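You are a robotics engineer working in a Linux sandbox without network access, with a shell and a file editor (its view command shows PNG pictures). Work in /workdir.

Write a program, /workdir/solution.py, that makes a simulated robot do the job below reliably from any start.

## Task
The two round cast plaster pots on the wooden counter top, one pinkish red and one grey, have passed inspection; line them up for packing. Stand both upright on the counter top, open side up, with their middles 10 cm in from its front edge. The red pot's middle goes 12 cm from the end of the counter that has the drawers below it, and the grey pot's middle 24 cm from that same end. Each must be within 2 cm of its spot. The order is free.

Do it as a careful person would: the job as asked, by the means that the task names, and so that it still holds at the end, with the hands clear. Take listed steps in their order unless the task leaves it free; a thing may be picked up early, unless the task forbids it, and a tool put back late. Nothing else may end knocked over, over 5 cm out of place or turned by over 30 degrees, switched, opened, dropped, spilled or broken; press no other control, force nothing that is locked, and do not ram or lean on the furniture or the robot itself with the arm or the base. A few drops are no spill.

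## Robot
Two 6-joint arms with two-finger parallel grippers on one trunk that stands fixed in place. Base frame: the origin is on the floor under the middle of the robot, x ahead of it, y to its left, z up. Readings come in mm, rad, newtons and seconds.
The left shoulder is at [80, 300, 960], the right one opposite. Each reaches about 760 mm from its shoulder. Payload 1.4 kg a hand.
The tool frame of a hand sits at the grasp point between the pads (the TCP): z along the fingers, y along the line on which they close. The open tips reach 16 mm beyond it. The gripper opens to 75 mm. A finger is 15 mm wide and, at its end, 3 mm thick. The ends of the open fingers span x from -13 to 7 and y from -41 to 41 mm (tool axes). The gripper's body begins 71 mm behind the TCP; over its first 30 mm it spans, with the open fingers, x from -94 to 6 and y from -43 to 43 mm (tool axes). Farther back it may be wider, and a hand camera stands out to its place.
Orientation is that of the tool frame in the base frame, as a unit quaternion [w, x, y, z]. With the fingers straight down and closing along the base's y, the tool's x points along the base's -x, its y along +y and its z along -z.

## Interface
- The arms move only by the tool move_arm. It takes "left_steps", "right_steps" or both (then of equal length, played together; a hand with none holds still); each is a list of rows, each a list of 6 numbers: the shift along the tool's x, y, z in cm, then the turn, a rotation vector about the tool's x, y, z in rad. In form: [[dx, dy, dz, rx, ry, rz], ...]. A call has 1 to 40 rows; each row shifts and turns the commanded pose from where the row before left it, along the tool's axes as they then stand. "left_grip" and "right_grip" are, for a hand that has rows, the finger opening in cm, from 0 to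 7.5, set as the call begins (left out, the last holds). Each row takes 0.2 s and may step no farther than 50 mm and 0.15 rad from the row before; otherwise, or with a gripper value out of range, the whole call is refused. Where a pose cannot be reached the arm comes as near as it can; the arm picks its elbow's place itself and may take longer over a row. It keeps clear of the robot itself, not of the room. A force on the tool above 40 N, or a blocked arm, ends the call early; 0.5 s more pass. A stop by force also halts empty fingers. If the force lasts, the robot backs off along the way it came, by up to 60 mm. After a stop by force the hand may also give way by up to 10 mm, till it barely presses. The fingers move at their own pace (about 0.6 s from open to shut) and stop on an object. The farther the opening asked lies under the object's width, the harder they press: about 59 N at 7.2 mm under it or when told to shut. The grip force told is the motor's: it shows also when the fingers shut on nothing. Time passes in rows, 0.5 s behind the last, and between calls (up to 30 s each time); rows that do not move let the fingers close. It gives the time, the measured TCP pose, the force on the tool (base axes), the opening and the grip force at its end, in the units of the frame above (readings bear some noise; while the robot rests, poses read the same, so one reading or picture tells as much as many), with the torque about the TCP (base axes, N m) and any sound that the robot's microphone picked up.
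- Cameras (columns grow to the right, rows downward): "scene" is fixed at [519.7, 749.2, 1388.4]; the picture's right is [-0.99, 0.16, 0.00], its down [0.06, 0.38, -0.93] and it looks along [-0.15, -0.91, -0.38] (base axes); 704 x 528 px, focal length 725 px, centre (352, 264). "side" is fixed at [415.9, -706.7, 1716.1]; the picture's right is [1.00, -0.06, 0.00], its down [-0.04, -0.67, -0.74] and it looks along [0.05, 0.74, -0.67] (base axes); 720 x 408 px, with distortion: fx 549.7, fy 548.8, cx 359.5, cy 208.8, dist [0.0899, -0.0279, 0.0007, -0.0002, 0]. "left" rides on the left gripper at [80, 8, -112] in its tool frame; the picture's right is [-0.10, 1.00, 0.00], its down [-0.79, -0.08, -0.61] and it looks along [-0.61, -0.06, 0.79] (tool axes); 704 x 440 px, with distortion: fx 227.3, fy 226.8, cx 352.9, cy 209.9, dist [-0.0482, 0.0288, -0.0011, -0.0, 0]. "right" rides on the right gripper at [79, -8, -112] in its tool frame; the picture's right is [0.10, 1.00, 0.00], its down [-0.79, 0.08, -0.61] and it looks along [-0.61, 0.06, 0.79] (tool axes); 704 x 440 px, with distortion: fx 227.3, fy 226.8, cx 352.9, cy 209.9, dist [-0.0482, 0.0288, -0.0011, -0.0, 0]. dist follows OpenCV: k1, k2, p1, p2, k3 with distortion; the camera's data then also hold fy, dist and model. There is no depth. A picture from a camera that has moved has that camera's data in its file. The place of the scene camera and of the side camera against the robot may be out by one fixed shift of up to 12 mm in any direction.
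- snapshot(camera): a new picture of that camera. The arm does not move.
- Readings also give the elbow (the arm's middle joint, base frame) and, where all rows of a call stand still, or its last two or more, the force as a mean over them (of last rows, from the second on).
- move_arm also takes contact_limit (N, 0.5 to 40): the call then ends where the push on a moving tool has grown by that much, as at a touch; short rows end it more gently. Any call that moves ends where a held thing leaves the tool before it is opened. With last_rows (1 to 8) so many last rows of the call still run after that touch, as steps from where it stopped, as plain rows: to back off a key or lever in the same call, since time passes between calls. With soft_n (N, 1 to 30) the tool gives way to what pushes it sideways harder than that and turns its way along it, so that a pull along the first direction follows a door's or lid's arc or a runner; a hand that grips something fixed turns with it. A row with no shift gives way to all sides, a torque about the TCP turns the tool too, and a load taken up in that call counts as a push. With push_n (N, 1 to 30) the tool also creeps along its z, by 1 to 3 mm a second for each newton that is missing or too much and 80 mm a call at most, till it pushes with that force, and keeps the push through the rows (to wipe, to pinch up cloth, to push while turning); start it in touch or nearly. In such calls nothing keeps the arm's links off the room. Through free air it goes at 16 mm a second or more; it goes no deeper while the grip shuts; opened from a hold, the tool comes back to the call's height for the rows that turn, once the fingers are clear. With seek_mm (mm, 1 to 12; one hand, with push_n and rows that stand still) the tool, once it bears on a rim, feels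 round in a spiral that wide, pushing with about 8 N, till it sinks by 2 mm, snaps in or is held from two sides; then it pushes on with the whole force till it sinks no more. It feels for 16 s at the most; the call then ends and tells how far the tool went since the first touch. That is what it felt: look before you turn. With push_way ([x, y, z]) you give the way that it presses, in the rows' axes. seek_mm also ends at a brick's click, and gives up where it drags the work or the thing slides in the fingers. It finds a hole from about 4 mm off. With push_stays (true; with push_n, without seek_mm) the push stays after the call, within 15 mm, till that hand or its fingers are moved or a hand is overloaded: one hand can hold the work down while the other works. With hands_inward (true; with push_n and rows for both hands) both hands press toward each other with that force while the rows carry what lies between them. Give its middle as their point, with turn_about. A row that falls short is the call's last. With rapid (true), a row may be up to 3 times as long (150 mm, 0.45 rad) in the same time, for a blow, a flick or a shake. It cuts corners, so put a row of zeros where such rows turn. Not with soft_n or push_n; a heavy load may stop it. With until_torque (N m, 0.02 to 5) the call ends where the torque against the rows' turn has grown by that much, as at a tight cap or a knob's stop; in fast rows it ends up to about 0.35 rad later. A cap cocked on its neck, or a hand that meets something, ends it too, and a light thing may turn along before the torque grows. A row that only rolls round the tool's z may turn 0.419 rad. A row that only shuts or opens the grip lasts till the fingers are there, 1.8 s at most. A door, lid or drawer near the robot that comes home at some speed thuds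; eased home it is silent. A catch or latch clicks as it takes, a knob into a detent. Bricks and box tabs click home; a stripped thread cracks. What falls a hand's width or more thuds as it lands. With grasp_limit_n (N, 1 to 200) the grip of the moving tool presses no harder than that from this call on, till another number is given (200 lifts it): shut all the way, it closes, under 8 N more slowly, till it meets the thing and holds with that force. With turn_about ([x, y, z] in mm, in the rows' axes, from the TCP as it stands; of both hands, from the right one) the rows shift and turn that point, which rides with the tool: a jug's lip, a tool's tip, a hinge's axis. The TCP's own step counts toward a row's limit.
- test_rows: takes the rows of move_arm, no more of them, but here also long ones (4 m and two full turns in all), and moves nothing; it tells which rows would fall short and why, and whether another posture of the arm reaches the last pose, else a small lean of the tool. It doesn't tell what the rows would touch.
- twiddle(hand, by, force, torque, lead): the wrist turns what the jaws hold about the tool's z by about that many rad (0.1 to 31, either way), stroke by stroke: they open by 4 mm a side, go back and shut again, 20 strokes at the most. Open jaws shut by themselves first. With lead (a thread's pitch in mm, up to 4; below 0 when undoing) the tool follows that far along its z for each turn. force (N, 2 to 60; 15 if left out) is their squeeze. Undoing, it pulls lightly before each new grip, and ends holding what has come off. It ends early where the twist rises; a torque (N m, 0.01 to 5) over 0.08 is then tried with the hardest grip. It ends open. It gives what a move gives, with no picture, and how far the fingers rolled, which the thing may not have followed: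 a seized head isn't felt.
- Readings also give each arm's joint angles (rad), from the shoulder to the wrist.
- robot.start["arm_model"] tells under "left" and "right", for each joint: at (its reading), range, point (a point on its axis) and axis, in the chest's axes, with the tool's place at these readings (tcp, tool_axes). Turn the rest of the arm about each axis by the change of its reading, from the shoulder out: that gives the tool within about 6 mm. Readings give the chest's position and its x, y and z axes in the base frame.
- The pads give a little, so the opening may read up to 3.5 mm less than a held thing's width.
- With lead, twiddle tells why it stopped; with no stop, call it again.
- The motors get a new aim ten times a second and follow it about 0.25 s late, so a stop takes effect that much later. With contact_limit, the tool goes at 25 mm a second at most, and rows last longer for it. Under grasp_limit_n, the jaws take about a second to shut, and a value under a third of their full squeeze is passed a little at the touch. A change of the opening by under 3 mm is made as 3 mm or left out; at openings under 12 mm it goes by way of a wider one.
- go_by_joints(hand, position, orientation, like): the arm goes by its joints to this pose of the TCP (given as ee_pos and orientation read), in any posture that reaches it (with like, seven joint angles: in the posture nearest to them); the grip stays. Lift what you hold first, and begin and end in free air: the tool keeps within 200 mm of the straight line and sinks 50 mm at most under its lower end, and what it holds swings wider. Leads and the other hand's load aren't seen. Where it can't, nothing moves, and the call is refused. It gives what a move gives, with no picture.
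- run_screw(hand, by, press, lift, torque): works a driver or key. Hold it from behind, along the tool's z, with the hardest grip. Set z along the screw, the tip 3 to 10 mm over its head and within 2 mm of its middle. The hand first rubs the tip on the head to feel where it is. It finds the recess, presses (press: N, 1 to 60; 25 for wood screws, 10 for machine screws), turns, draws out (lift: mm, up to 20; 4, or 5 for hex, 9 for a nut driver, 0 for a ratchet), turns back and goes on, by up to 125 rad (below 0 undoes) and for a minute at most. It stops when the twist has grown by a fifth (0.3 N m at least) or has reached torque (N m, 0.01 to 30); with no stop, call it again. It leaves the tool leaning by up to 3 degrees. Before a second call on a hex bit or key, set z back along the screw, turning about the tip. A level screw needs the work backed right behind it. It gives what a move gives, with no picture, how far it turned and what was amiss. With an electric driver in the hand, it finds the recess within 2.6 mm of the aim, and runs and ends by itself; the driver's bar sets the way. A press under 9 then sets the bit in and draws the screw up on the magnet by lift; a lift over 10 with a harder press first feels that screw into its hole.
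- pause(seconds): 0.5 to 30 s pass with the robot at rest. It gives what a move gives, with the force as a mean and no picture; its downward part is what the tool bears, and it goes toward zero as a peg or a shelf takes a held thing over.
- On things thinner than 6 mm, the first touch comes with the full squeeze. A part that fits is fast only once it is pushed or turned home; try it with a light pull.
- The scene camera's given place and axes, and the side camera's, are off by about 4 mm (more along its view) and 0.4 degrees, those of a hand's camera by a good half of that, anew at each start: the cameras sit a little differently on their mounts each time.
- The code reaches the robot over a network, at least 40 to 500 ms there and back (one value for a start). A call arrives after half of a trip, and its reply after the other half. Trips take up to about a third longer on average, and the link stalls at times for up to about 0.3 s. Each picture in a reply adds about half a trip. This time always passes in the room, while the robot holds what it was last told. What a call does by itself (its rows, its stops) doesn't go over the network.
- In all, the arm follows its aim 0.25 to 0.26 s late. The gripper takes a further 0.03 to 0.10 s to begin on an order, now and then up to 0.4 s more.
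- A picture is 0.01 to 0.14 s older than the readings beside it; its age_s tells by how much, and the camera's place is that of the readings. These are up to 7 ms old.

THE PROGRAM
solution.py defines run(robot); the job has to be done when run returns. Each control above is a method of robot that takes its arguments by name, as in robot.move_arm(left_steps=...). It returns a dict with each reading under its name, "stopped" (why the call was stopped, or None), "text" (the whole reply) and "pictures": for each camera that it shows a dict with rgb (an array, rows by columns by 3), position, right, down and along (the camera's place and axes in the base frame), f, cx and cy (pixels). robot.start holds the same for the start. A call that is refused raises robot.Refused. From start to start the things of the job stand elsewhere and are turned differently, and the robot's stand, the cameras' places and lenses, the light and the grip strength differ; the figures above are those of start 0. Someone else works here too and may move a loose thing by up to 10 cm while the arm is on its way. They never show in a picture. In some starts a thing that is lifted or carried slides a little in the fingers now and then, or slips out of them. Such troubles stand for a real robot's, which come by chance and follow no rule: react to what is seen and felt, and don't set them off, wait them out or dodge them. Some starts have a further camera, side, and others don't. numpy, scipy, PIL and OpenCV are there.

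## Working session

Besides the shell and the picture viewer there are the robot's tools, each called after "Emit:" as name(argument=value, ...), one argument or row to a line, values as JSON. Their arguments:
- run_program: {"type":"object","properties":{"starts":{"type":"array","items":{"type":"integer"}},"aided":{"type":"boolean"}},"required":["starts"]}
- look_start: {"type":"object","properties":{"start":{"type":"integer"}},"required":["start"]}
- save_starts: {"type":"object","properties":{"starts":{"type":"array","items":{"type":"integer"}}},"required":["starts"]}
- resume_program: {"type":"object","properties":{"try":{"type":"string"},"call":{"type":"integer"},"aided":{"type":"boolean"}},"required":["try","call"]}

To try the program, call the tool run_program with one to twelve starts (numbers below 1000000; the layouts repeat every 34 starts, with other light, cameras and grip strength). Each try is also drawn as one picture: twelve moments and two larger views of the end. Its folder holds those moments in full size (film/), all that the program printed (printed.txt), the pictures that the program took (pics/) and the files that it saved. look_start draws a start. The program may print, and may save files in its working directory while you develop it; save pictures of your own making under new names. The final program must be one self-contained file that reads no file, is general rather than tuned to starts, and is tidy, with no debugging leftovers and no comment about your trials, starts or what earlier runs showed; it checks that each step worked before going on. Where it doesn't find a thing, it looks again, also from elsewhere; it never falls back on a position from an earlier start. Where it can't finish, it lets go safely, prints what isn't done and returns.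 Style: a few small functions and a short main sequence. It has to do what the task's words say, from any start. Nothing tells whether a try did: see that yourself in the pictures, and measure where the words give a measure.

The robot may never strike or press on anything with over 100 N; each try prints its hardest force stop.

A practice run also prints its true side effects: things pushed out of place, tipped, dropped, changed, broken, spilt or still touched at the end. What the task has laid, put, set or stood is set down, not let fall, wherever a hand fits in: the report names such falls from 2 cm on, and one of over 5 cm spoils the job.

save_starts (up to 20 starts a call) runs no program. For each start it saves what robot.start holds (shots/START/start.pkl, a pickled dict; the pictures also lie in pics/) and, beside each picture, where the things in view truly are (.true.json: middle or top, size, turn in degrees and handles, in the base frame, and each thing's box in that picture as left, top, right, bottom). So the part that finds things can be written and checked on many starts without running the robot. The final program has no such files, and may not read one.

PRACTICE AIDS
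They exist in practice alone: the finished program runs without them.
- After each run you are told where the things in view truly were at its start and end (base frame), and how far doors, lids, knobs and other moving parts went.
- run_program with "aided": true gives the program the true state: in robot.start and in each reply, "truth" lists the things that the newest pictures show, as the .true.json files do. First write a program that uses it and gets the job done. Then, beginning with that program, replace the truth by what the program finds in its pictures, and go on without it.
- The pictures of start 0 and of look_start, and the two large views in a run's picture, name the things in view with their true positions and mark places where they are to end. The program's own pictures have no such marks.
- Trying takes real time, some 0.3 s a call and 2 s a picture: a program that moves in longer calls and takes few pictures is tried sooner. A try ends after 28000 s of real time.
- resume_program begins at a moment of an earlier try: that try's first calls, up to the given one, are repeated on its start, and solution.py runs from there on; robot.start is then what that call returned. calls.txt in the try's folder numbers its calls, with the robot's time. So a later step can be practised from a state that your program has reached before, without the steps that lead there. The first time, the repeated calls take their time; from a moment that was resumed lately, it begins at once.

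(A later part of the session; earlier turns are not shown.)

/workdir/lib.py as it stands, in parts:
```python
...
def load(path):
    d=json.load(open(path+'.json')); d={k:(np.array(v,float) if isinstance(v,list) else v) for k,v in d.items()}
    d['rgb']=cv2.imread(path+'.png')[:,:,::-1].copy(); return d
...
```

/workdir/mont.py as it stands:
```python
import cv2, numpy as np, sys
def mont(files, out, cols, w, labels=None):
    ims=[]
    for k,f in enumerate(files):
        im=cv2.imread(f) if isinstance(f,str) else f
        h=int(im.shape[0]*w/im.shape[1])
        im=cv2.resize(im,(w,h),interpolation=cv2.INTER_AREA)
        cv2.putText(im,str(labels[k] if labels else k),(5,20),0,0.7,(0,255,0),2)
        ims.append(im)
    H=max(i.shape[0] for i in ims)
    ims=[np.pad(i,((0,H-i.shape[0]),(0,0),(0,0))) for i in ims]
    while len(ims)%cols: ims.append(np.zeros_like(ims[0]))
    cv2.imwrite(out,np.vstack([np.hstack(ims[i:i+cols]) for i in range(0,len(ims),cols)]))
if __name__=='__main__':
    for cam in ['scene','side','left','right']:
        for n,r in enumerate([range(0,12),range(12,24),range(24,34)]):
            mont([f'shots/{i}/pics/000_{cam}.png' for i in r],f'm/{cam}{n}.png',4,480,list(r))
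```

Emit:
run_program(
  starts=[0,3,4,6,10,16,32],
  aided=true,
)

```text
start 0: the program ran to its end; ended at 44 s after 34 calls; force stops 0; side effects: none; picture: runs/004_start0/film.png
truly, at the start (base frame, mm): candle pot middle [636.0, 90.0, 937.0], turned 27.0 degrees; candle pot middle [674.0, -140.0, 937.0], turned 6.0 degrees; box lid middle [490.0, -350.0, 1007.0], turned -82.0 degrees; gift box middle [490.0, -350.0, 958.0], turned -82.0 degrees; left hot plate heat dial middle [443.0, -735.0, 953.0], turned to 210.0 degrees (shut 210.0, open 0.0); saucepan middle [523.0, -688.0, 1062.0], turned 145.0 degrees
truly, at the end (base frame, mm): candle pot middle [636.0, 90.0, 937.0], turned 27.0 degrees; candle pot middle [674.0, -140.0, 937.0], turned 6.0 degrees; box lid middle [490.0, -350.0, 1007.0], turned -82.0 degrees; gift box middle [490.0, -350.0, 958.0], turned -82.0 degrees
truly, parts that move: left hot plate heat dial turns from 210 (shut) to 0 (open) degrees: 210 at the start, 210 to 210 on the way, 210 at the end; top stock counter drawer slides from 0 (shut) to 475 (open) mm: 0 at the start, 0 to 0 on the way, 0 at the end; second stock counter drawer slides from 0 (shut) to 475 (open) mm: 0 at the start, 0 to 0 on the way, 0 at the end
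[array([636.,  90., 937.]), array([ 674., -140.,  937.])] [330. 300. 910.]
left [ 296.3  302.2 1033.3] err [ 1.6 -0.2 -0.3] [-0.11  0.34  0.  ] None [5.8, 0.1, 3.4] 75.0 0.0 0.9 []
left [ 310.  300. 1130.] err [-1.6  0.8 -3.2] [0.01 1.17 0.36] None [0.1, 0.6, 0.2] 75.0 0.1 3.1 []
right [ 227.1 -462.1 1034.4] err [ 2.6 -0.2 -0.9] [ 0.12  0.23 -0.  ] None [2.9, -0.9, 1.6] 75.0 0.0 4.0 []
right [ 310. -300. 1130.] err [-1.1 -0.4 -2.8] [0.48 1.39 0.39] None [-1.0, -1.1, -5.1] 75.0 0.1 6.2 []
left [ 295.64  190.12 1135.  ] err [-0.74  1.58 -0.9 ] [-0.17  0.25  0.34] None [-1.7, 1.3, -2.9] 75.0 0.0 8.4 []
left [ 351.13  142.   1086.12] err [0.17 1.2  0.38] [-0.41 -0.26 -0.31] None [-1.8, 0.8, -3.0] 75.0 0.1 10.6 []
left [ 581.2   154.68 1085.  ] err [-2.3   0.72  3.7 ] [-0.29 -0.17  0.49] None [2.0, -1.3, 2.5] 75.0 0.0 13.3 []
left [ 590.6   151.26 1048.64] err [-0.8   0.74 -8.34] [0.2  1.47 0.31] None [3.4, -1.1, -0.3] 75.0 0.1 14.9 []
left [ 644.75  131.51 1000.  ] err [0.85 2.19 1.6 ] [-0.21 -0.12  0.  ] None [-12.6, 3.1, -5.3] 75.0 0.1 16.7 []
left [ 581.2   154.68 1085.  ] err [ 4.8  -1.38 -4.9 ] [-0.01  0.26  0.31] None [10.3, -3.6, 4.4] 75.0 0.1 18.7 []
left [ 310.  300. 1130.] err [ 3.3 -0.6  0.3] [-0.29 -0.28  0.15] None [3.2, -2.4, 4.4] 75.0 0.0 21.7 []
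right [ 295.64 -190.12 1135.  ] err [-2.94 -1.78 -2.4 ] [-0.2   0.42 -0.1 ] None [-1.1, -2.8, -4.7] 75.0 0.0 23.4 []
right [ 544.91   79.05 1085.  ] err [-2.31 -4.05  2.  ] [-0.04  0.43 -0.27] None [-10.3, -7.2, -5.4] 75.0 0.1 27.2 []
right [ 544.91   79.05 1023.04] err [-0.21 -1.25 -0.04] [-0.07  0.52 -0.25] None [3.6, 2.1, 0.7] 75.0 0.0 29.0 []
right [ 612.45  124.78 1000.  ] err [-3.35  1.22  8.  ] [ 0.48 -0.27 -0.09] None [-1.2, 0.4, -0.3] 75.0 0.1 30.7 []
right [ 544.91   79.05 1085.  ] err [ 2.59  1.35 -2.7 ] [0.09 0.24 0.07] None [5.9, 2.6, 2.0] 75.0 0.0 32.8 []
right [ 596.69 -116.74 1085.  ] err [-1.49  0.94  3.3 ] [ 0.16 -0.47  0.15] None [-3.8, -0.9, -1.9] 75.0 0.1 34.9 []
right [ 596.69 -116.74 1042.85] err [-0.59  1.74 -8.15] [-0.4  1.   0.1] None [9.3, 3.3, 2.8] 75.0 0.1 36.5 []
right [ 661.47  -99.86 1000.  ] err [-1.47  2.16  5.  ] [ 0.2  -0.47  0.04] None [-11.3, -3.7, -3.4] 75.0 0.0 38.2 []
right [ 596.69 -116.74 1085.  ] err [ 3.01  1.14 -5.5 ] [-0.07  0.12  0.21] None [9.6, 3.2, 3.9] 75.0 0.1 40.2 []
right [ 310. -300. 1130.] err [2.6 0.4 0. ] [-0.25 -0.17  0.04] None [1.9, 2.0, 3.4] 75.0 0.1 43.4 []

start 3: the program ran to its end; ended at 45 s after 34 calls; force stops 0; side effects: none; picture: runs/004_start3/film.png
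truly, at the start (base frame, mm): candle pot middle [750.0, -127.0, 937.0], turned 61.0 degrees; candle pot middle [547.0, -116.0, 937.0], turned 166.0 degrees; gift box middle [540.0, -400.0, 958.0], turned -82.0 degrees; box lid middle [540.0, -400.0, 1007.0], turned -82.0 degrees; top stock counter drawer middle [627.0, -79.0, 778.0], slid to 0.0 (shut 0.0, open 475.0)
truly, at the end (base frame, mm): candle pot middle [750.0, -127.0, 937.0], turned 61.0 degrees; candle pot middle [553.0, -115.0, 937.0], turned 169.0 degrees; box lid middle [540.0, -400.0, 1007.0], turned -82.0 degrees; gift box middle [540.0, -400.0, 958.0], turned -82.0 degrees
truly, parts that move: top stock counter drawer slides from 0 (shut) to 475 (open) mm: 0 at the start, 0 to 0 on the way, 0 at the end; second stock counter drawer slides from 0 (shut) to 475 (open) mm: 0 at the start, 0 to 0 on the way, 0 at the end; double wall unit light button slides from 0 (shut) to 2 (open) mm: -0 at the start, -0 to -0 on the way, -0 at the end
2 0.07] None [-2.0, 1.4, -4.7] 75.0 0.0 3.7 []
right [ 298.4 -300.5  995. ] err [ 0.6 -0.4 -3.8] [0.   0.69 0.  ] None [-1.4, -0.9, -2.5] 75.0 0.0 5.2 []
right [ 310. -300. 1130.] err [-1.4  0.7 -4.9] [0.12 1.06 0.4 ] None [-2.3, -2.1, -5.3] 75.0 0.1 7.2 []
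left [ 295.64  190.12 1135.  ] err [-0.44  0.78 -0.1 ] [-0.1   0.23  0.13] None [-1.4, 2.7, -5.7] 75.0 0.0 9.2 []
left [ 401.13   92.   1076.12] err [-0.93  1.7   1.98] [-0.29 -0.26 -0.29] None [-6.8, 3.7, -6.5] 75.0 0.1 11.6 []
left [ 518.06  -36.04 1085.  ] err [-3.46  1.74  2.8 ] [-0.01  0.26  0.32] None [-10.8, 7.2, -6.3] 75.0 0.1 14.6 []
left [ 521.86  -39.29 1042.85] err [  0.74  -0.81 -10.15] [0.7  1.31 0.19] None [7.7, -6.0, 3.9] 75.0 0.1 16.0 []
left [ 568.2   -78.87 1000.  ] err [1.3  1.27 6.9 ] [-0.54 -0.42  0.04] None [3.6, -3.2, 2.0] 75.0 0.1 17.8 []
left [ 518.06  -36.04 1085.  ] err [ 2.34 -2.36 -6.1 ] [0.01 0.47 0.14] None [9.2, -7.6, 7.0] 75.0 0.1 19.7 []
left [ 310.  300. 1130.] err [ 1.7 -0.2 -1.5] [0.22 0.2  0.07] None [-0.5, -1.5, -2.9] 75.0 0.1 23.3 []
right [ 295.64 -190.12 1135.  ] err [-1.34 -2.18 -2.  ] [ 0.14  0.02 -0.5 ] None [1.1, -2.2, -0.3] 75.0 0.0 25.1 []
right [ 660.67 -106.1  1085.  ] err [-3.57  2.7   3.5 ] [ 0.02 -0.29  0.5 ] None [-12.4, -4.9, -5.3] 75.0 0.1 28.8 []
right [ 660.67 -106.1  1023.04] err [  0.33   4.4  -13.84] [-0.62  1.55  0.5 ] None [10.2, 4.0, 2.1] 75.0 0.2 30.5 []
right [ 724.27  -90.15 1000.  ] err [-0.97  4.25 43.5 ] [ 1.4  -4.54  0.23] None [-13.0, -4.5, 1.9] 75.0 0.0 32.2 []
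right [ 660.67 -106.1  1085.  ] err [-0.87  1.    2.2 ] [-0.13 -0.15  0.27] None [2.4, 0.1, 0.9] 75.0 0.1 34.3 []
right [ 445.12 -109.59 1085.  ] err [ 1.18 -1.81 -4.1 ] [-0.53  0.25  0.08] None [-9.0, -5.5, -8.4] 75.0 0.1 36.8 []
right [ 496.57  -90.15 1066.57] err [-1.87  1.55 26.13] [ 3.53 -7.91 -0.12] None [-10.2, -4.7, -10.5] 75.0 0.0 38.4 ['right hand out of reach, approached as far as the arm can: row 2 (row 2: joint 4 at its end (1 is at the shoulder); short by 30.0 mm and 0.0 rad)']
right [ 522.8   -80.25 1000.  ] err [-39.3  -14.55 -13.  ] [-3.14  6.51  0.29] None [4.6, 2.1, 2.7] 75.0 0.1 40.3 []
right [ 445.12 -109.59 1085.  ] err [  3.58  -0.31 -30.9 ] [-2.01  4.37  0.18] None [8.6, 3.9, 3.2] 75.0 0.1 42.4 ['right hand out of reach, approached as far as the arm can: row 4 (row 4: joint 4 at its end (1 is at the shoulder); short by 20.0 mm and 0.0 rad)']
right [ 310. -300. 1130.] err [-11.4  -4.   17. ] [-1.67  2.84 -0.05] None [-0.7, 0.0, -0.4] 75.0 0.0 44.9 []

start 4: the program ran to its end; ended at 44 s after 41 calls; force stops 0; side effects: none; picture: runs/004_start4/film.png
truly, at the start (base frame, mm): candle pot middle [653.0, -5.0, 937.0], turned -66.0 degrees; candle pot middle [463.0, -83.0, 937.0], turned 175.0 degrees; box lid middle [490.0, -350.0, 1007.0], turned -82.0 degrees; gift box middle [490.0, -350.0, 958.0], turned -82.0 degrees; left hot plate heat dial middle [443.0, -735.0, 953.0], turned to 210.0 degrees (shut 210.0, open 0.0); saucepan middle [523.0, -688.0, 1062.0], turned 145.0 degrees
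truly, at the end (base frame, mm): candle pot middle [653.0, -5.0, 937.0], turned -66.0 degrees; candle pot middle [478.0, -182.0, 937.0], turned 175.0 degrees; box lid middle [490.0, -350.0, 1007.0], turned -82.0 degrees; gift box middle [490.0, -350.0, 958.0], turned -82.0 degrees
truly, parts that move: left hot plate heat dial turns from 210 (shut) to 0 (open) degrees: 210 at the start, 210 to 210 on the way, 210 at the end; top stock counter drawer slides from 0 (shut) to 475 (open) mm: 0 at the start, 0 to 0 on the way, 0 at the end; double wall unit light button slides from 0 (shut) to 2 (open) mm: -0 at the start, -0 to -0 on the way, -0 at the end; second stock counter drawer slides from 0 (shut) to 475 (open) mm: 0 at the start, 0 to 0 on the way, 0 at the end
-1.54  1.18 -1.5 ] [-0.12  0.31 -0.15] None [1.3, 0.4, 0.5] 75.0 0.0 7.8 []
left [ 351.13  142.   1086.12] err [-0.93  0.9   0.78] [-0.23 -0.26 -0.04] None [-5.1, 3.5, -5.8] 75.0 0.1 9.8 []
left [ 606.65   66.07 1085.  ] err [-4.45 -0.27  1.4 ] [0.08 0.01 0.28] None [5.4, -3.1, 2.9] 75.0 0.1 12.4 []
left [ 606.65   66.07 1036.62] err [ 1.05 -1.47 -7.42] [0.51 0.69 0.28] None [9.9, -5.9, 4.4] 75.0 0.0 13.7 []
left [ 661.54   37.84 1000.  ] err [-1.64  0.86  4.9 ] [-0.02 -0.65  0.17] None [-3.5, 1.4, -0.4] 75.0 0.1 15.2 []
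left [ 606.65   66.07 1085.  ] err [ 2.55 -1.87 -1.8 ] [-0.04 -0.49  0.28] None [5.7, -3.2, 2.2] 75.0 0.1 17.0 []
left [ 419.45   16.33 1085.  ] err [ 0.35 -1.63 -3.4 ] [ 0.09  0.09 -0.24] None [-3.5, 2.8, -4.6] 75.0 0.1 19.0 []
left [ 459.31  -21.56 1062.94] err [-18.71  16.96  14.86] [-0.54 -0.52 -0.18] None [-0.6, 0.8, 2.7] 75.0 0.0 20.3 ['left hand out of reach, approached as far as the arm can: row 2 (row 2: joint 4 at its end (1 is at the shoulder); short by 24.0 mm and 0.0 rad)']
left [ 475.99  -37.4  1000.  ] err [ 0.31  1.4  -0.7 ] [ 0.15 -0.05 -0.2 ] None [2.6, -1.0, 1.9] 75.0 0.0 21.9 []
left [ 419.45   16.33 1085.  ] err [  3.45  -3.83 -10.8 ] [ 0.59  0.44 -0.12] None [2.1, -2.6, 1.9] 75.0 0.0 23.6 []
left [ 310.  300. 1130.] err [ 4.9 -2.2 -2.2] [ 0.62 -0.17  0.32] None [2.5, -1.9, 2.8] 75.0 0.2 26.4 []
right [ 295.64 -190.12 1135.  ] err [-1.94 -1.58 -1.4 ] [-0.03  0.31 -0.16] None [-1.3, -2.4, -1.2] 75.0 0.1 28.1 []
right [ 568.29   -0.23 1085.  ] err [-0.99 -0.37  3.5 ] [ 0.28 -0.38 -0.03] None [-10.5, -6.6, -6.7] 75.0 0.0 31.3 []
right [ 568.29   -0.23 1036.62] err [ 0.61  1.03 -9.82] [-0.41  0.77  0.02] None [10.3, 5.9, 2.6] 75.0 0.1 32.6 []
right [ 627.13   29.04 1000.  ] err [-2.33  2.56  4.1 ] [ 0.47 -0.7  -0.24] None [-11.9, -6.5, -3.7] 75.0 0.0 34.0 []
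right [ 568.29   -0.23 1085.  ] err [ 2.91  2.23 -3.1 ] [ 0.21 -0.29  0.08] None [8.0, 5.4, 3.9] 75.0 0.0 35.7 []
right [ 409.6   -64.05 1085.  ] err [ 3.4  -3.15 -2.2 ] [-0.43 -0.11 -0.07] None [8.6, 6.0, 7.0] 75.0 0.1 37.8 []
right [ 409.6   -64.05 1066.57] err [ 2.3  -2.95 -3.87] [-0.79  0.28 -0.01] None [6.9, 4.0, 5.3] 75.0 0.1 38.8 []
right [ 443.09  -46.02 1000.  ] err [-1.59 -2.38  4.3 ] [ 0.11 -0.7  -0.22] None [0.6, 0.4, 2.5] 75.0 0.2 40.2 []
right [ 409.6   -64.05 1085.  ] err [ 2.1  -0.75 -8.2 ] [-0.57  0.34  0.04] None [0.1, -1.1, -3.3] 75.0 0.1 41.9 []
right [ 310. -300. 1130.] err [ 2.   2.8 -0.4] [-0.11 -0.17 -0.03] None [4.0, 0.0, 5.2] 75.0 0.1 44.4 []

start 6: the program ran to its end; ended at 40 s after 34 calls; force stops 0; side effects: none; picture: runs/004_start6/film.png
truly, at the start (base frame, mm): candle pot middle [735.0, 70.0, 937.0], turned 65.0 degrees; candle pot middle [555.0, -112.0, 937.0], turned -81.0 degrees; gift box middle [640.0, -350.0, 958.0], turned -82.0 degrees; box lid middle [640.0, -350.0, 1007.0], turned -82.0 degrees; top stock counter drawer middle [727.0, -29.0, 778.0], slid to 0.0 (shut 0.0, open 475.0)
truly, at the end (base frame, mm): candle pot middle [735.0, 70.0, 937.0], turned 65.0 degrees; candle pot middle [555.0, -112.0, 937.0], turned -81.0 degrees; box lid middle [640.0, -350.0, 1007.0], turned -82.0 degrees; gift box middle [640.0, -350.0, 958.0], turned -82.0 degrees
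truly, parts that move: top stock counter drawer slides from 0 (shut) to 475 (open) mm: 0 at the start, 0 to 0 on the way, 0 at the end; double wall unit light button slides from 0 (shut) to 2 (open) mm: -0 at the start, -0 to -0 on the way, -0 at the end; second stock counter drawer slides from 0 (shut) to 475 (open) mm: 0 at the start, 0 to 0 on the way, 0 at the end
387.5 299.9 995. ] err [ 1.3 -0.1 -5.2] [-0.11  1.03  0.  ] None [-0.3, 0.2, -2.3] 75.0 0.0 1.4 []
left [ 310.  300. 1130.] err [-1.4 -0.2 -0.5] [ 0.07  0.31 -0.22] None [-0.1, -1.5, 0.4] 75.0 0.0 3.5 []
right [ 386.5 -300.   995. ] err [-0.1  0.2 -5.9] [-0.12  1.26 -0.  ] None [-0.2, -0.9, -3.6] 75.0 0.1 4.9 []
right [ 310. -300. 1130.] err [ 0.2  0.9 -0.2] [-0.11  0.34 -0.03] None [2.8, 0.3, 3.7] 75.0 0.0 6.9 []
left [ 295.64  190.12 1135.  ] err [-0.94  1.38  0.2 ] [-0.13  0.09  0.11] None [2.4, 0.5, 1.9] 75.0 0.1 8.9 []
left [ 501.13  142.   1021.12] err [-1.83 -1.3   1.28] [-0.48 -0.26 -0.56] None [-11.9, 4.0, -5.9] 75.0 0.1 11.6 []
left [ 671.34  136.06 1085.  ] err [-3.24 -1.16  6.1 ] [-0.33 -0.04  0.46] None [-11.8, 3.0, -4.5] 75.0 0.0 14.2 []
left [ 671.34  136.06 1023.04] err [-0.74 -1.56 -8.04] [0.09 0.73 0.24] None [12.4, -2.6, 2.1] 75.0 0.0 15.7 []
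left [ 731.51  115.56 1000.  ] err [-1.51  0.74  3.3 ] [-0.32 -0.52  0.1 ] None [-15.1, 4.5, -3.3] 75.0 0.1 17.1 []
left [ 671.34  136.06 1085.  ] err [ 2.86 -1.76 -4.7 ] [-0.27 -0.21  0.11] None [10.4, -3.4, 3.2] 75.0 0.1 18.8 []
left [ 525.03  -32.41 1085.  ] err [0.07 2.21 3.9 ] [-0.59 -0.3  -0.19] None [-9.9, 8.1, -8.2] 75.0 0.1 21.1 []
left [ 528.88  -35.61 1042.85] err [ 0.32  0.11 -9.55] [ 0.31  1.12 -0.15] None [8.0, -5.7, 2.7] 75.0 0.0 22.3 []
left [ 572.65  -72.04 1000.  ] err [0.55 1.54 5.2 ] [-0.45 -0.35 -0.24] None [-10.2, 8.3, -2.4] 75.0 0.1 23.8 []
left [ 525.03  -32.41 1085.  ] err [ 3.57 -2.69 -4.6 ] [-0.18  0.1  -0.19] None [3.1, -1.7, 0.6] 75.0 0.1 25.5 []
left [ 310.  300. 1130.] err [ 3.1  0.6 -1.1] [ 0.07 -0.17  0.14] None [1.7, -1.2, 2.0] 75.0 0.0 28.9 []
right [ 295.64 -190.12 1135.  ] err [-1.04 -1.88 -2.6 ] [-0.25  0.49  0.04] None [-1.1, -1.5, -0.7] 75.0 0.0 30.6 []
right [ 448.44 -107.54 1085.  ] err [-0.74  1.24  6.1 ] [ 0.24 -0.34  0.26] None [-3.4, -2.5, -3.5] 75.0 0.0 32.8 []
right [ 504.53  -86.24 1066.57] err [-41.23 -13.86  16.73] [ 0.26 -0.45  0.25] None [2.2, 1.6, 3.5] 75.0 0.1 34.1 ['right hand out of reach, approached as far as the arm can: row 2 (row 2: joint 4 at its end (1 is at the shoulder); short by 21.0 mm and 0.0 rad)']
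right [ 521.39  -79.84 1000.  ] err [-0.59  0.74 -1.2 ] [ 0.16 -0.45 -0.37] None [1.0, 0.5, 2.7] 75.0 0.1 35.8 []
right [ 448.44 -107.54 1085.  ] err [  4.56  -1.76 -14.8 ] [-0.52  0.96 -0.09] None [-3.8, -2.9, -6.0] 75.0 0.1 37.4 []
right [ 310. -300. 1130.] err [ 5.3  0.6 -6. ] [-0.12 -0.28 -0.76] None [2.9, 1.2, 3.5] 75.0 0.1 39.8 []

start 10: the program ran to its end; ended at 49 s after 34 calls; force stops 0; side effects: none; picture: runs/004_start10/film.png
truly, at the start (base frame, mm): candle pot middle [739.0, 115.0, 937.0], turned -59.0 degrees; candle pot middle [432.0, -124.0, 937.0], turned -90.0 degrees; box lid middle [490.0, -300.0, 1007.0], turned -82.0 degrees; gift box middle [490.0, -300.0, 958.0], turned -82.0 degrees; left hot plate heat dial middle [443.0, -685.0, 953.0], turned to 210.0 degrees (shut 210.0, open 0.0); saucepan middle [523.0, -638.0, 1062.0], turned 145.0 degrees
truly, at the end (base frame, mm): candle pot middle [723.0, 120.0, 937.0], turned -56.0 degrees; candle pot middle [432.0, -124.0, 937.0], turned -90.0 degrees; box lid middle [490.0, -300.0, 1007.0], turned -82.0 degrees; gift box middle [490.0, -300.0, 958.0], turned -82.0 degrees; left hot plate heat dial middle [443.0, -685.0, 953.0], turned to 210.0 degrees (shut 210.0, open 0.0); cup of wax pellets middle [710.0, -420.0, 963.0], turned -82.0 degrees
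truly, parts that move: left hot plate heat dial turns from 210 (shut) to 0 (open) degrees: 210 at the start, 210 to 210 on the way, 210 at the end; top stock counter drawer slides from 0 (shut) to 475 (open) mm: 0 at the start, 0 to 0 on the way, 0 at the end; second stock counter drawer slides from 0 (shut) to 475 (open) mm: 0 at the start, 0 to 0 on the way, 0 at the end
[array([739., 115., 937.]), array([ 432., -124.,  937.])] [330. 350. 910.]
left [ 307.3  302.5 1033.4] err [ 1.8  0.7 -0.9] [-0.    0.57  0.12] None [4.0, 0.2, 2.3] 75.0 0.1 0.9 []
left [ 310.  300. 1130.] err [ 0.8  1.2 -0.6] [0.07 0.56 0.14] None [1.7, 0.0, 3.1] 75.0 0.1 3.1 []
right [ 228.3 -462.  1034.3] err [ 2.3 -0.5 -0.8] [0.11 0.11 0.  ] None [2.8, -2.1, 1.4] 75.0 0.0 4.2 []
right [ 310. -300. 1130.] err [-1.4  0.5 -5.1] [0.15 1.28 0.29] None [-1.6, -1.2, -4.0] 75.0 0.0 6.5 []
left [ 295.64  190.12 1135.  ] err [-1.34  2.18 -2.1 ] [0.02 0.24 0.9 ] None [-0.8, 2.5, -0.9] 75.0 0.0 9.0 []
left [ 351.13  192.   1086.12] err [-0.83 -1.7  -0.22] [-0.54 -0.26 -0.81] None [-2.2, -0.8, -2.5] 75.0 0.0 11.6 []
left [ 671.34  176.97 1085.  ] err [-3.04 -3.07  1.2 ] [-0.43  0.12  0.1 ] None [-10.8, 2.1, -3.5] 75.0 0.1 15.3 []
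left [ 671.34  176.97 1023.04] err [  0.76  -3.87 -12.84] [-0.18  1.75  0.26] None [10.2, -2.6, 0.8] 75.0 0.0 17.5 []
left [ 742.32  157.63 1000.  ] err [ 0.88 -0.03 20.1 ] [-1.   -2.25  0.08] None [-13.7, 3.2, -2.4] 75.0 0.0 19.6 []
left [ 671.34  176.97 1085.  ] err [ 0.86 -3.37 -8.6 ] [-0.14  1.58  0.16] None [12.6, -2.1, 4.7] 75.0 0.1 21.9 []
left [ 409.74  -34.95 1085.  ] err [-0.14  1.85  5.  ] [-0.52 -0.32 -0.06] None [-7.6, 6.0, -6.6] 75.0 0.1 25.2 []
left [ 429.53  -57.5  1058.72] err [2.17 1.2  3.78] [-0.54 -0.19 -0.21] None [-8.4, 8.4, -7.4] 75.0 0.0 27.1 []
left [ 460.93  -93.29 1000.  ] err [-0.03  2.49  1.4 ] [-0.04  0.22 -0.37] None [-3.0, 4.8, -4.4] 75.0 0.0 29.4 []
left [ 409.74  -34.95 1085.  ] err [-2.04 -1.25  1.1 ] [ 0.16  0.56 -0.09] None [1.8, -3.2, 3.5] 75.0 0.0 31.9 []
left [ 310.  300. 1130.] err [ 1.6 -1.8 -1.6] [0.11 0.09 0.03] None [2.9, -1.3, 2.0] 75.0 0.0 35.2 []
right [ 295.64 -190.12 1135.  ] err [-0.94 -1.78 -0.9 ] [ 0.03  0.21 -0.27] None [0.5, -0.9, 1.5] 75.0 0.0 37.2 []
right [ 379.66 -102.3  1085.  ] err [ 0.64 -0.8   1.5 ] [ 0.42 -0.38  0.43] None [-3.5, -2.4, -4.3] 75.0 0.0 39.7 []
right [ 379.66 -102.3  1066.57] err [ 1.34  0.8  -3.17] [-0.32  0.76  0.46] None [6.1, 3.5, 4.6] 75.0 0.0 41.4 []
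right [ 414.04  -86.03 1000.  ] err [-1.04  1.03  5.1 ] [ 0.38 -0.51  0.19] None [2.0, 2.7, 2.9] 75.0 0.1 43.5 []
right [ 379.66 -102.3  1085.  ] err [ 2.64 -0.4  -4.3 ] [-0.12  0.46  0.36] None [-0.1, 0.1, -4.2] 75.0 0.0 45.8 []
right [ 310. -300. 1130.] err [ 3.2 -0.5  1.1] [-0.33 -0.38 -0.1 ] None [2.6, 1.4, 3.4] 75.0 0.0 48.3 []

start 16: the program ran to its end; ended at 38 s after 34 calls; force stops 0; side effects: none; picture: runs/004_start16/film.png
truly, at the start (base frame, mm): candle pot middle [665.0, -107.0, 937.0], turned 91.0 degrees; candle pot middle [516.0, -246.0, 937.0], turned 117.0 degrees; box lid middle [490.0, -400.0, 1007.0], turned -82.0 degrees; gift box middle [490.0, -400.0, 958.0], turned -82.0 degrees; left hot plate heat dial middle [443.0, -785.0, 953.0], turned to 210.0 degrees (shut 210.0, open 0.0)
truly, at the end (base frame, mm): candle pot middle [665.0, -107.0, 937.0], turned 91.0 degrees; candle pot middle [544.0, -185.0, 937.0], turned 117.0 degrees; box lid middle [490.0, -400.0, 1007.0], turned -82.0 degrees; gift box middle [490.0, -400.0, 958.0], turned -82.0 degrees
truly, parts that move: left hot plate heat dial turns from 210 (shut) to 0 (open) degrees: 210 at the start, 210 to 210 on the way, 210 at the end; top stock counter drawer slides from 0 (shut) to 475 (open) mm: 0 at the start, 0 to 0 on the way, 0 at the end; second stock counter drawer slides from 0 (shut) to 475 (open) mm: 0 at the start, 0 to 0 on the way, 0 at the end; double wall unit light button slides from 0 (shut) to 2 (open) mm: -0 at the start, -0 to -0 on the way, -0 at the end
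[array([ 665., -107.,  937.]), array([ 516., -246.,  937.])] [330. 250. 910.]
left [ 296.   301.9 1033.1] err [ 1.1  0.5 -0.2] [0.   0.23 0.12] None [4.9, -0.2, 2.4] 75.0 0.0 0.8 []
left [ 310.  300. 1130.] err [-1.3  0.1 -4. ] [ 0.03  1.06 -0.11] None [3.1, 2.0, 2.6] 75.0 0.0 3.0 []
right [ 227.5 -463.1 1034.8] err [ 1.8  1.  -0.5] [ 0.11  0.23 -0.  ] None [3.0, -1.7, 1.6] 75.0 0.0 3.8 []
right [ 310. -300. 1130.] err [-0.1 -2.1 -4. ] [ 0.14  1.39 -0.07] None [0.4, -1.9, 0.2] 75.0 0.0 5.8 []
left [ 295.64  190.12 1135.  ] err [-2.24  2.98 -2.2 ] [0.1 0.3 0.3] None [-0.2, 2.3, -1.7] 75.0 0.1 7.8 []
left [ 351.13   92.   1086.12] err [-0.03  1.3  -1.32] [-0.41 -0.01 -0.31] None [-3.5, 4.4, -4.6] 75.0 0.0 9.6 []
left [ 495.95 -156.47 1085.  ] err [-1.25  3.57  2.1 ] [0.05 0.36 0.55] None [-9.7, 9.7, -6.3] 75.0 0.1 12.8 []
left [ 495.95 -156.47 1023.04] err [ 1.85  0.57 -9.54] [0.83 0.98 0.73] None [7.6, -5.9, 2.0] 75.0 0.0 14.3 []
left [ 537.98 -206.8  1000.  ] err [1.32 3.3  4.1 ] [-0.28 -0.11  0.48] None [-10.0, 11.8, -3.2] 75.0 0.0 15.7 []
left [ 495.95 -156.47 1085.  ] err [ 4.05 -3.23 -3.  ] [-0.21  0.03  0.49] None [8.2, -7.8, 3.3] 75.0 0.1 17.3 []
left [ 310.  300. 1130.] err [ 1.3 -0.6 -2. ] [-0.29  0.09  0.15] None [0.9, -1.7, 1.4] 75.0 0.1 21.4 []
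right [ 295.64 -190.12 1135.  ] err [-1.04 -2.48 -2.5 ] [ 0.19  0.29 -0.47] None [-1.9, -3.1, -4.7] 75.0 0.0 23.0 []
right [ 586.55  -87.94 1085.  ] err [-2.15  2.04  3.  ] [ 0.34 -0.58  0.84] None [-12.4, -4.2, -7.4] 75.0 0.0 26.1 []
right [ 586.55  -87.94 1042.85] err [  1.25   3.44 -13.75] [-0.5   1.47  0.85] None [8.9, 4.1, 3.5] 75.0 0.0 27.4 []
right [ 648.42  -68.2  1000.  ] err [ 1.28  2.9  10.8 ] [ 0.68 -1.52  0.42] None [-4.5, -0.8, -1.6] 75.0 0.1 28.8 []
right [ 586.55  -87.94 1085.  ] err [3.55 0.64 0.5 ] [ 0.2  -0.45  0.28] None [4.9, 1.6, 3.4] 75.0 0.0 30.4 []
right [ 473.29 -208.76 1085.  ] err [ 2.51  2.16 -3.  ] [-0.24  0.11  0.12] None [8.9, 2.4, 5.9] 75.0 0.1 32.2 []
right [ 473.29 -208.76 1066.57] err [ 1.21  1.56 -4.17] [-0.39  0.8   0.1 ] None [9.2, 1.9, 6.8] 75.0 0.0 33.2 []
right [ 511.06 -204.29 1000.  ] err [-1.86  1.39  5.2 ] [-0.05 -0.71  0.04] None [-1.6, 0.2, 0.2] 75.0 0.1 34.6 []
right [ 473.29 -208.76 1085.  ] err [ 0.31 -0.54 -4.3 ] [-0.22  0.12  0.01] None [-5.6, -1.3, -5.5] 75.0 0.1 36.2 []
right [ 310. -300. 1130.] err [1.8 0.4 1.9] [-0.25 -0.38  0.04] None [1.8, 1.7, 2.9] 75.0 0.0 38.3 []

start 32: the program ran to its end; ended at 48 s after 41 calls; force stops 0; side effects: none; picture: runs/004_start32/film.png
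truly, at the start (base frame, mm): candle pot middle [618.0, 0.0, 937.0], turned -42.0 degrees; candle pot middle [555.0, -141.0, 937.0], turned 84.0 degrees; gift box middle [540.0, -450.0, 958.0], turned -82.0 degrees; box lid middle [540.0, -450.0, 1007.0], turned -82.0 degrees; top stock counter drawer middle [627.0, -129.0, 778.0], slid to 0.0 (shut 0.0, open 475.0); second stock counter drawer middle [627.0, -129.0, 634.0], slid to 0.0 (shut 0.0, open 475.0)
truly, at the end (base frame, mm): candle pot middle [618.0, 0.0, 937.0], turned -42.0 degrees; candle pot middle [555.0, -141.0, 937.0], turned 84.0 degrees; box lid middle [540.0, -450.0, 1007.0], turned -82.0 degrees; gift box middle [540.0, -450.0, 958.0], turned -82.0 degrees
truly, parts that move: top stock counter drawer slides from 0 (shut) to 475 (open) mm: 0 at the start, 0 to 0 on the way, 0 at the end; second stock counter drawer slides from 0 (shut) to 475 (open) mm: 0 at the start, 0 to 0 on the way, 0 at the end
9 ] [-0.16  0.13  0.24] None [-1.4, -0.5, -1.8] 74.9 0.0 9.4 []
left [ 401.13   42.   1051.12] err [0.87 1.1  2.78] [-0.67 -0.37 -0.13] None [-8.4, 7.1, -7.2] 74.9 0.1 11.9 []
left [ 577.16   69.64 1085.  ] err [-4.26  1.76  1.5 ] [-0.06  0.32  0.37] None [-10.2, 4.6, -5.3] 74.9 0.1 14.3 []
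left [ 577.16   69.64 1042.85] err [-0.16 -0.24 -7.65] [0.47 1.19 0.25] None [10.9, -5.5, 4.5] 74.9 0.0 15.8 []
left [ 636.13   37.94 1000.  ] err [0.97 0.76 8.1 ] [-0.51 -1.2  -0.06] None [-12.8, 6.1, -4.2] 74.9 0.0 17.4 []
left [ 577.16   69.64 1085.  ] err [ 3.74 -2.44  2.6 ] [-0.46 -0.8   0.06] None [9.2, -4.8, 5.7] 74.9 0.1 19.1 []
left [ 527.89  -60.6  1085.  ] err [-2.69  3.2   2.4 ] [-0.08  0.09  0.03] None [-0.5, -0.4, -0.7] 74.9 0.0 20.9 []
left [ 527.89  -60.6  1036.62] err [  0.71   1.1  -11.42] [0.58 1.1  0.04] None [6.8, -5.1, 1.9] 74.9 0.0 22.3 []
left [ 576.97 -104.32 1000.  ] err [1.33 1.22 9.4 ] [-0.96 -1.22 -0.02] None [-11.9, 9.8, -4.5] 74.9 0.0 23.8 []
left [ 527.89  -60.6  1085.  ] err [ 2.81 -3.5  -0.5 ] [-0.4  -0.33  0.07] None [9.5, -6.8, 4.7] 74.9 0.1 25.6 []
left [ 310.  300. 1130.] err [ 2.1  1.6 -0.7] [ 0.11 -0.17  0.03] None [-1.2, -1.0, -2.5] 74.9 0.1 29.3 []
right [ 295.64 -190.12 1135.  ] err [ 0.26 -2.28 -0.5 ] [ 0.15  0.16 -0.62] None [1.4, -0.9, 1.5] 74.9 0.1 31.1 []
right [ 537.39    4.35 1085.  ] err [-0.69 -2.25  4.7 ] [ 0.54 -0.51 -0.11] None [-9.9, -6.6, -6.2] 74.9 0.2 34.3 []
right [ 537.39    4.35 1042.85] err [  1.41  -1.35 -11.05] [-0.52  1.18 -0.14] None [6.0, 4.0, 1.8] 74.9 0.0 35.8 []
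right [ 596.35   36.05 1000.  ] err [-0.15  1.85  3.2 ] [ 0.71 -0.73 -0.06] None [-11.8, -7.7, -5.3] 74.9 0.0 37.4 []
right [ 537.39    4.35 1085.  ] err [ 4.21  0.95 -6.2 ] [-0.01  0.25  0.1 ] None [-1.3, -2.1, -2.5] 74.9 0.0 39.3 []
right [ 458.34 -127.94 1085.  ] err [ 2.46  1.44 -4.4 ] [-0.19  0.42  0.31] None [10.1, 5.2, 7.2] 74.9 0.1 41.2 []
right [ 505.94 -112.64 1066.57] err [-16.64  -3.66  11.33] [ 1.03 -2.74  0.25] None [-6.7, -2.6, -5.5] 74.9 0.1 42.6 ['right hand out of reach, approached as far as the arm can: row 2 (row 2: joint 4 at its end (1 is at the shoulder); short by 27.0 mm and 0.0 rad)']
right [ 532.63 -104.07 1000.  ] err [-13.13  -5.33   0.1 ] [-0.43  1.7  -0.05] None [-4.3, -1.3, -0.6] 74.9 0.1 44.2 []
right [ 458.34 -127.94 1085.  ] err [-0.34 -3.46 -7.6 ] [-0.6   2.01 -0.06] None [6.7, 1.8, 2.9] 74.9 0.0 46.0 []
right [ 310. -300. 1130.] err [-4.8 -1.9  6.9] [-0.91  2.23 -0.17] None [3.2, 1.7, 4.1] 74.9 0.1 48.3 []
```

```bash
cd /workdir; cat > showlog.py <<'E'
import sys
from lib import *
from mont import mont
def pics(run):
    out=[]
    for c,tag,r in pickle.load(open(f'runs/{run}/log.pkl','rb')):
        out.append((c,tag,r['pictures'][c],r))
    return out
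if __name__=='__main__':
    ims=[];lab=[]
    for run in sys.argv[1:]:
        for c,tag,p,r in pics(run):
            if c in('left','right'): ims.append(p['rgb'][:,:,::-1].copy()); lab.append(run[4:]+c[0]+tag)
    mont(ims,'m/o.png',5,400,lab)
E
python3 showlog.py 004_start3 004_start10
```

```text
(no output)
```

View /workdir/m/o.png

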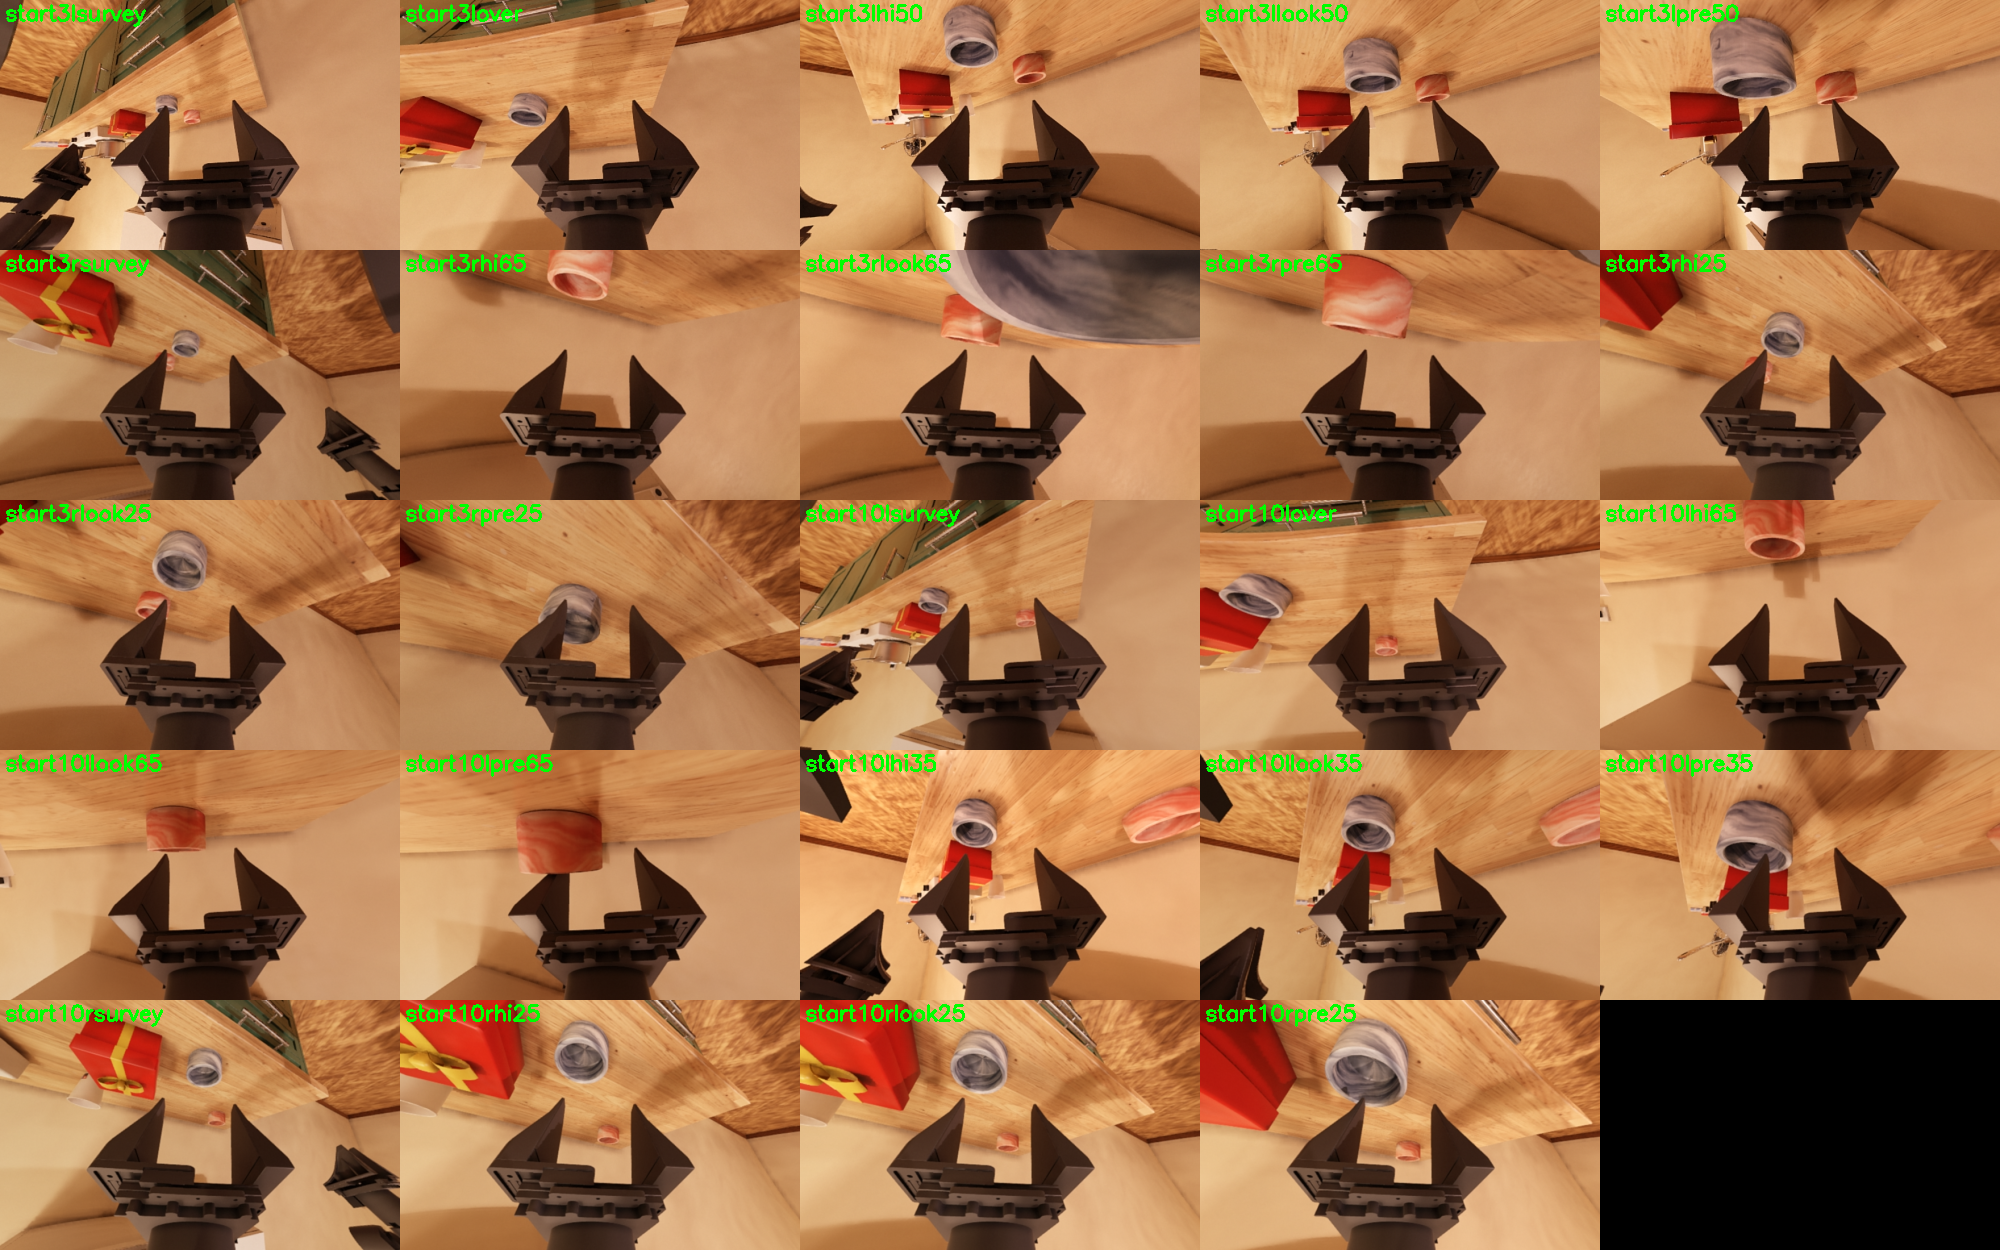

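```bash
cd /workdir; python3 -c "
from showlog import *
ims=[]
for run,k in (('004_start3',2),('004_start10',6),('004_start4',1),('004_start6',2),('004_start16',3),('004_start32',1)):
    p=pics(run)[k][2]; x=cv2.GaussianBlur(p['rgb'].astype(np.float32),(0,0),1)+8
    L=np.log(x); a=L[...,0]-L[...,1]; b=L[...,1]-L[...,2]
    cm=lambda v,lo,hi: cv2.applyColorMap(np.uint8(np.clip((v-lo)/(hi-lo),0,1)*255),cv2.COLORMAP_TURBO)
    hue=np.degrees(np.arctan2(np.sqrt(3)*(x[...,1]-x[...,2]),2*x[...,0]-x[...,1]-x[...,2]))
    sat=(x[...,0]-x[...,2])/x[...,0]
    ims+=[p['rgb'][:,:,::-1].copy(),cm(hue,0,50),cm(sat,0,1)]
mont(ims,'m/o.png',3,560)
"
```

```text
(no output)
```

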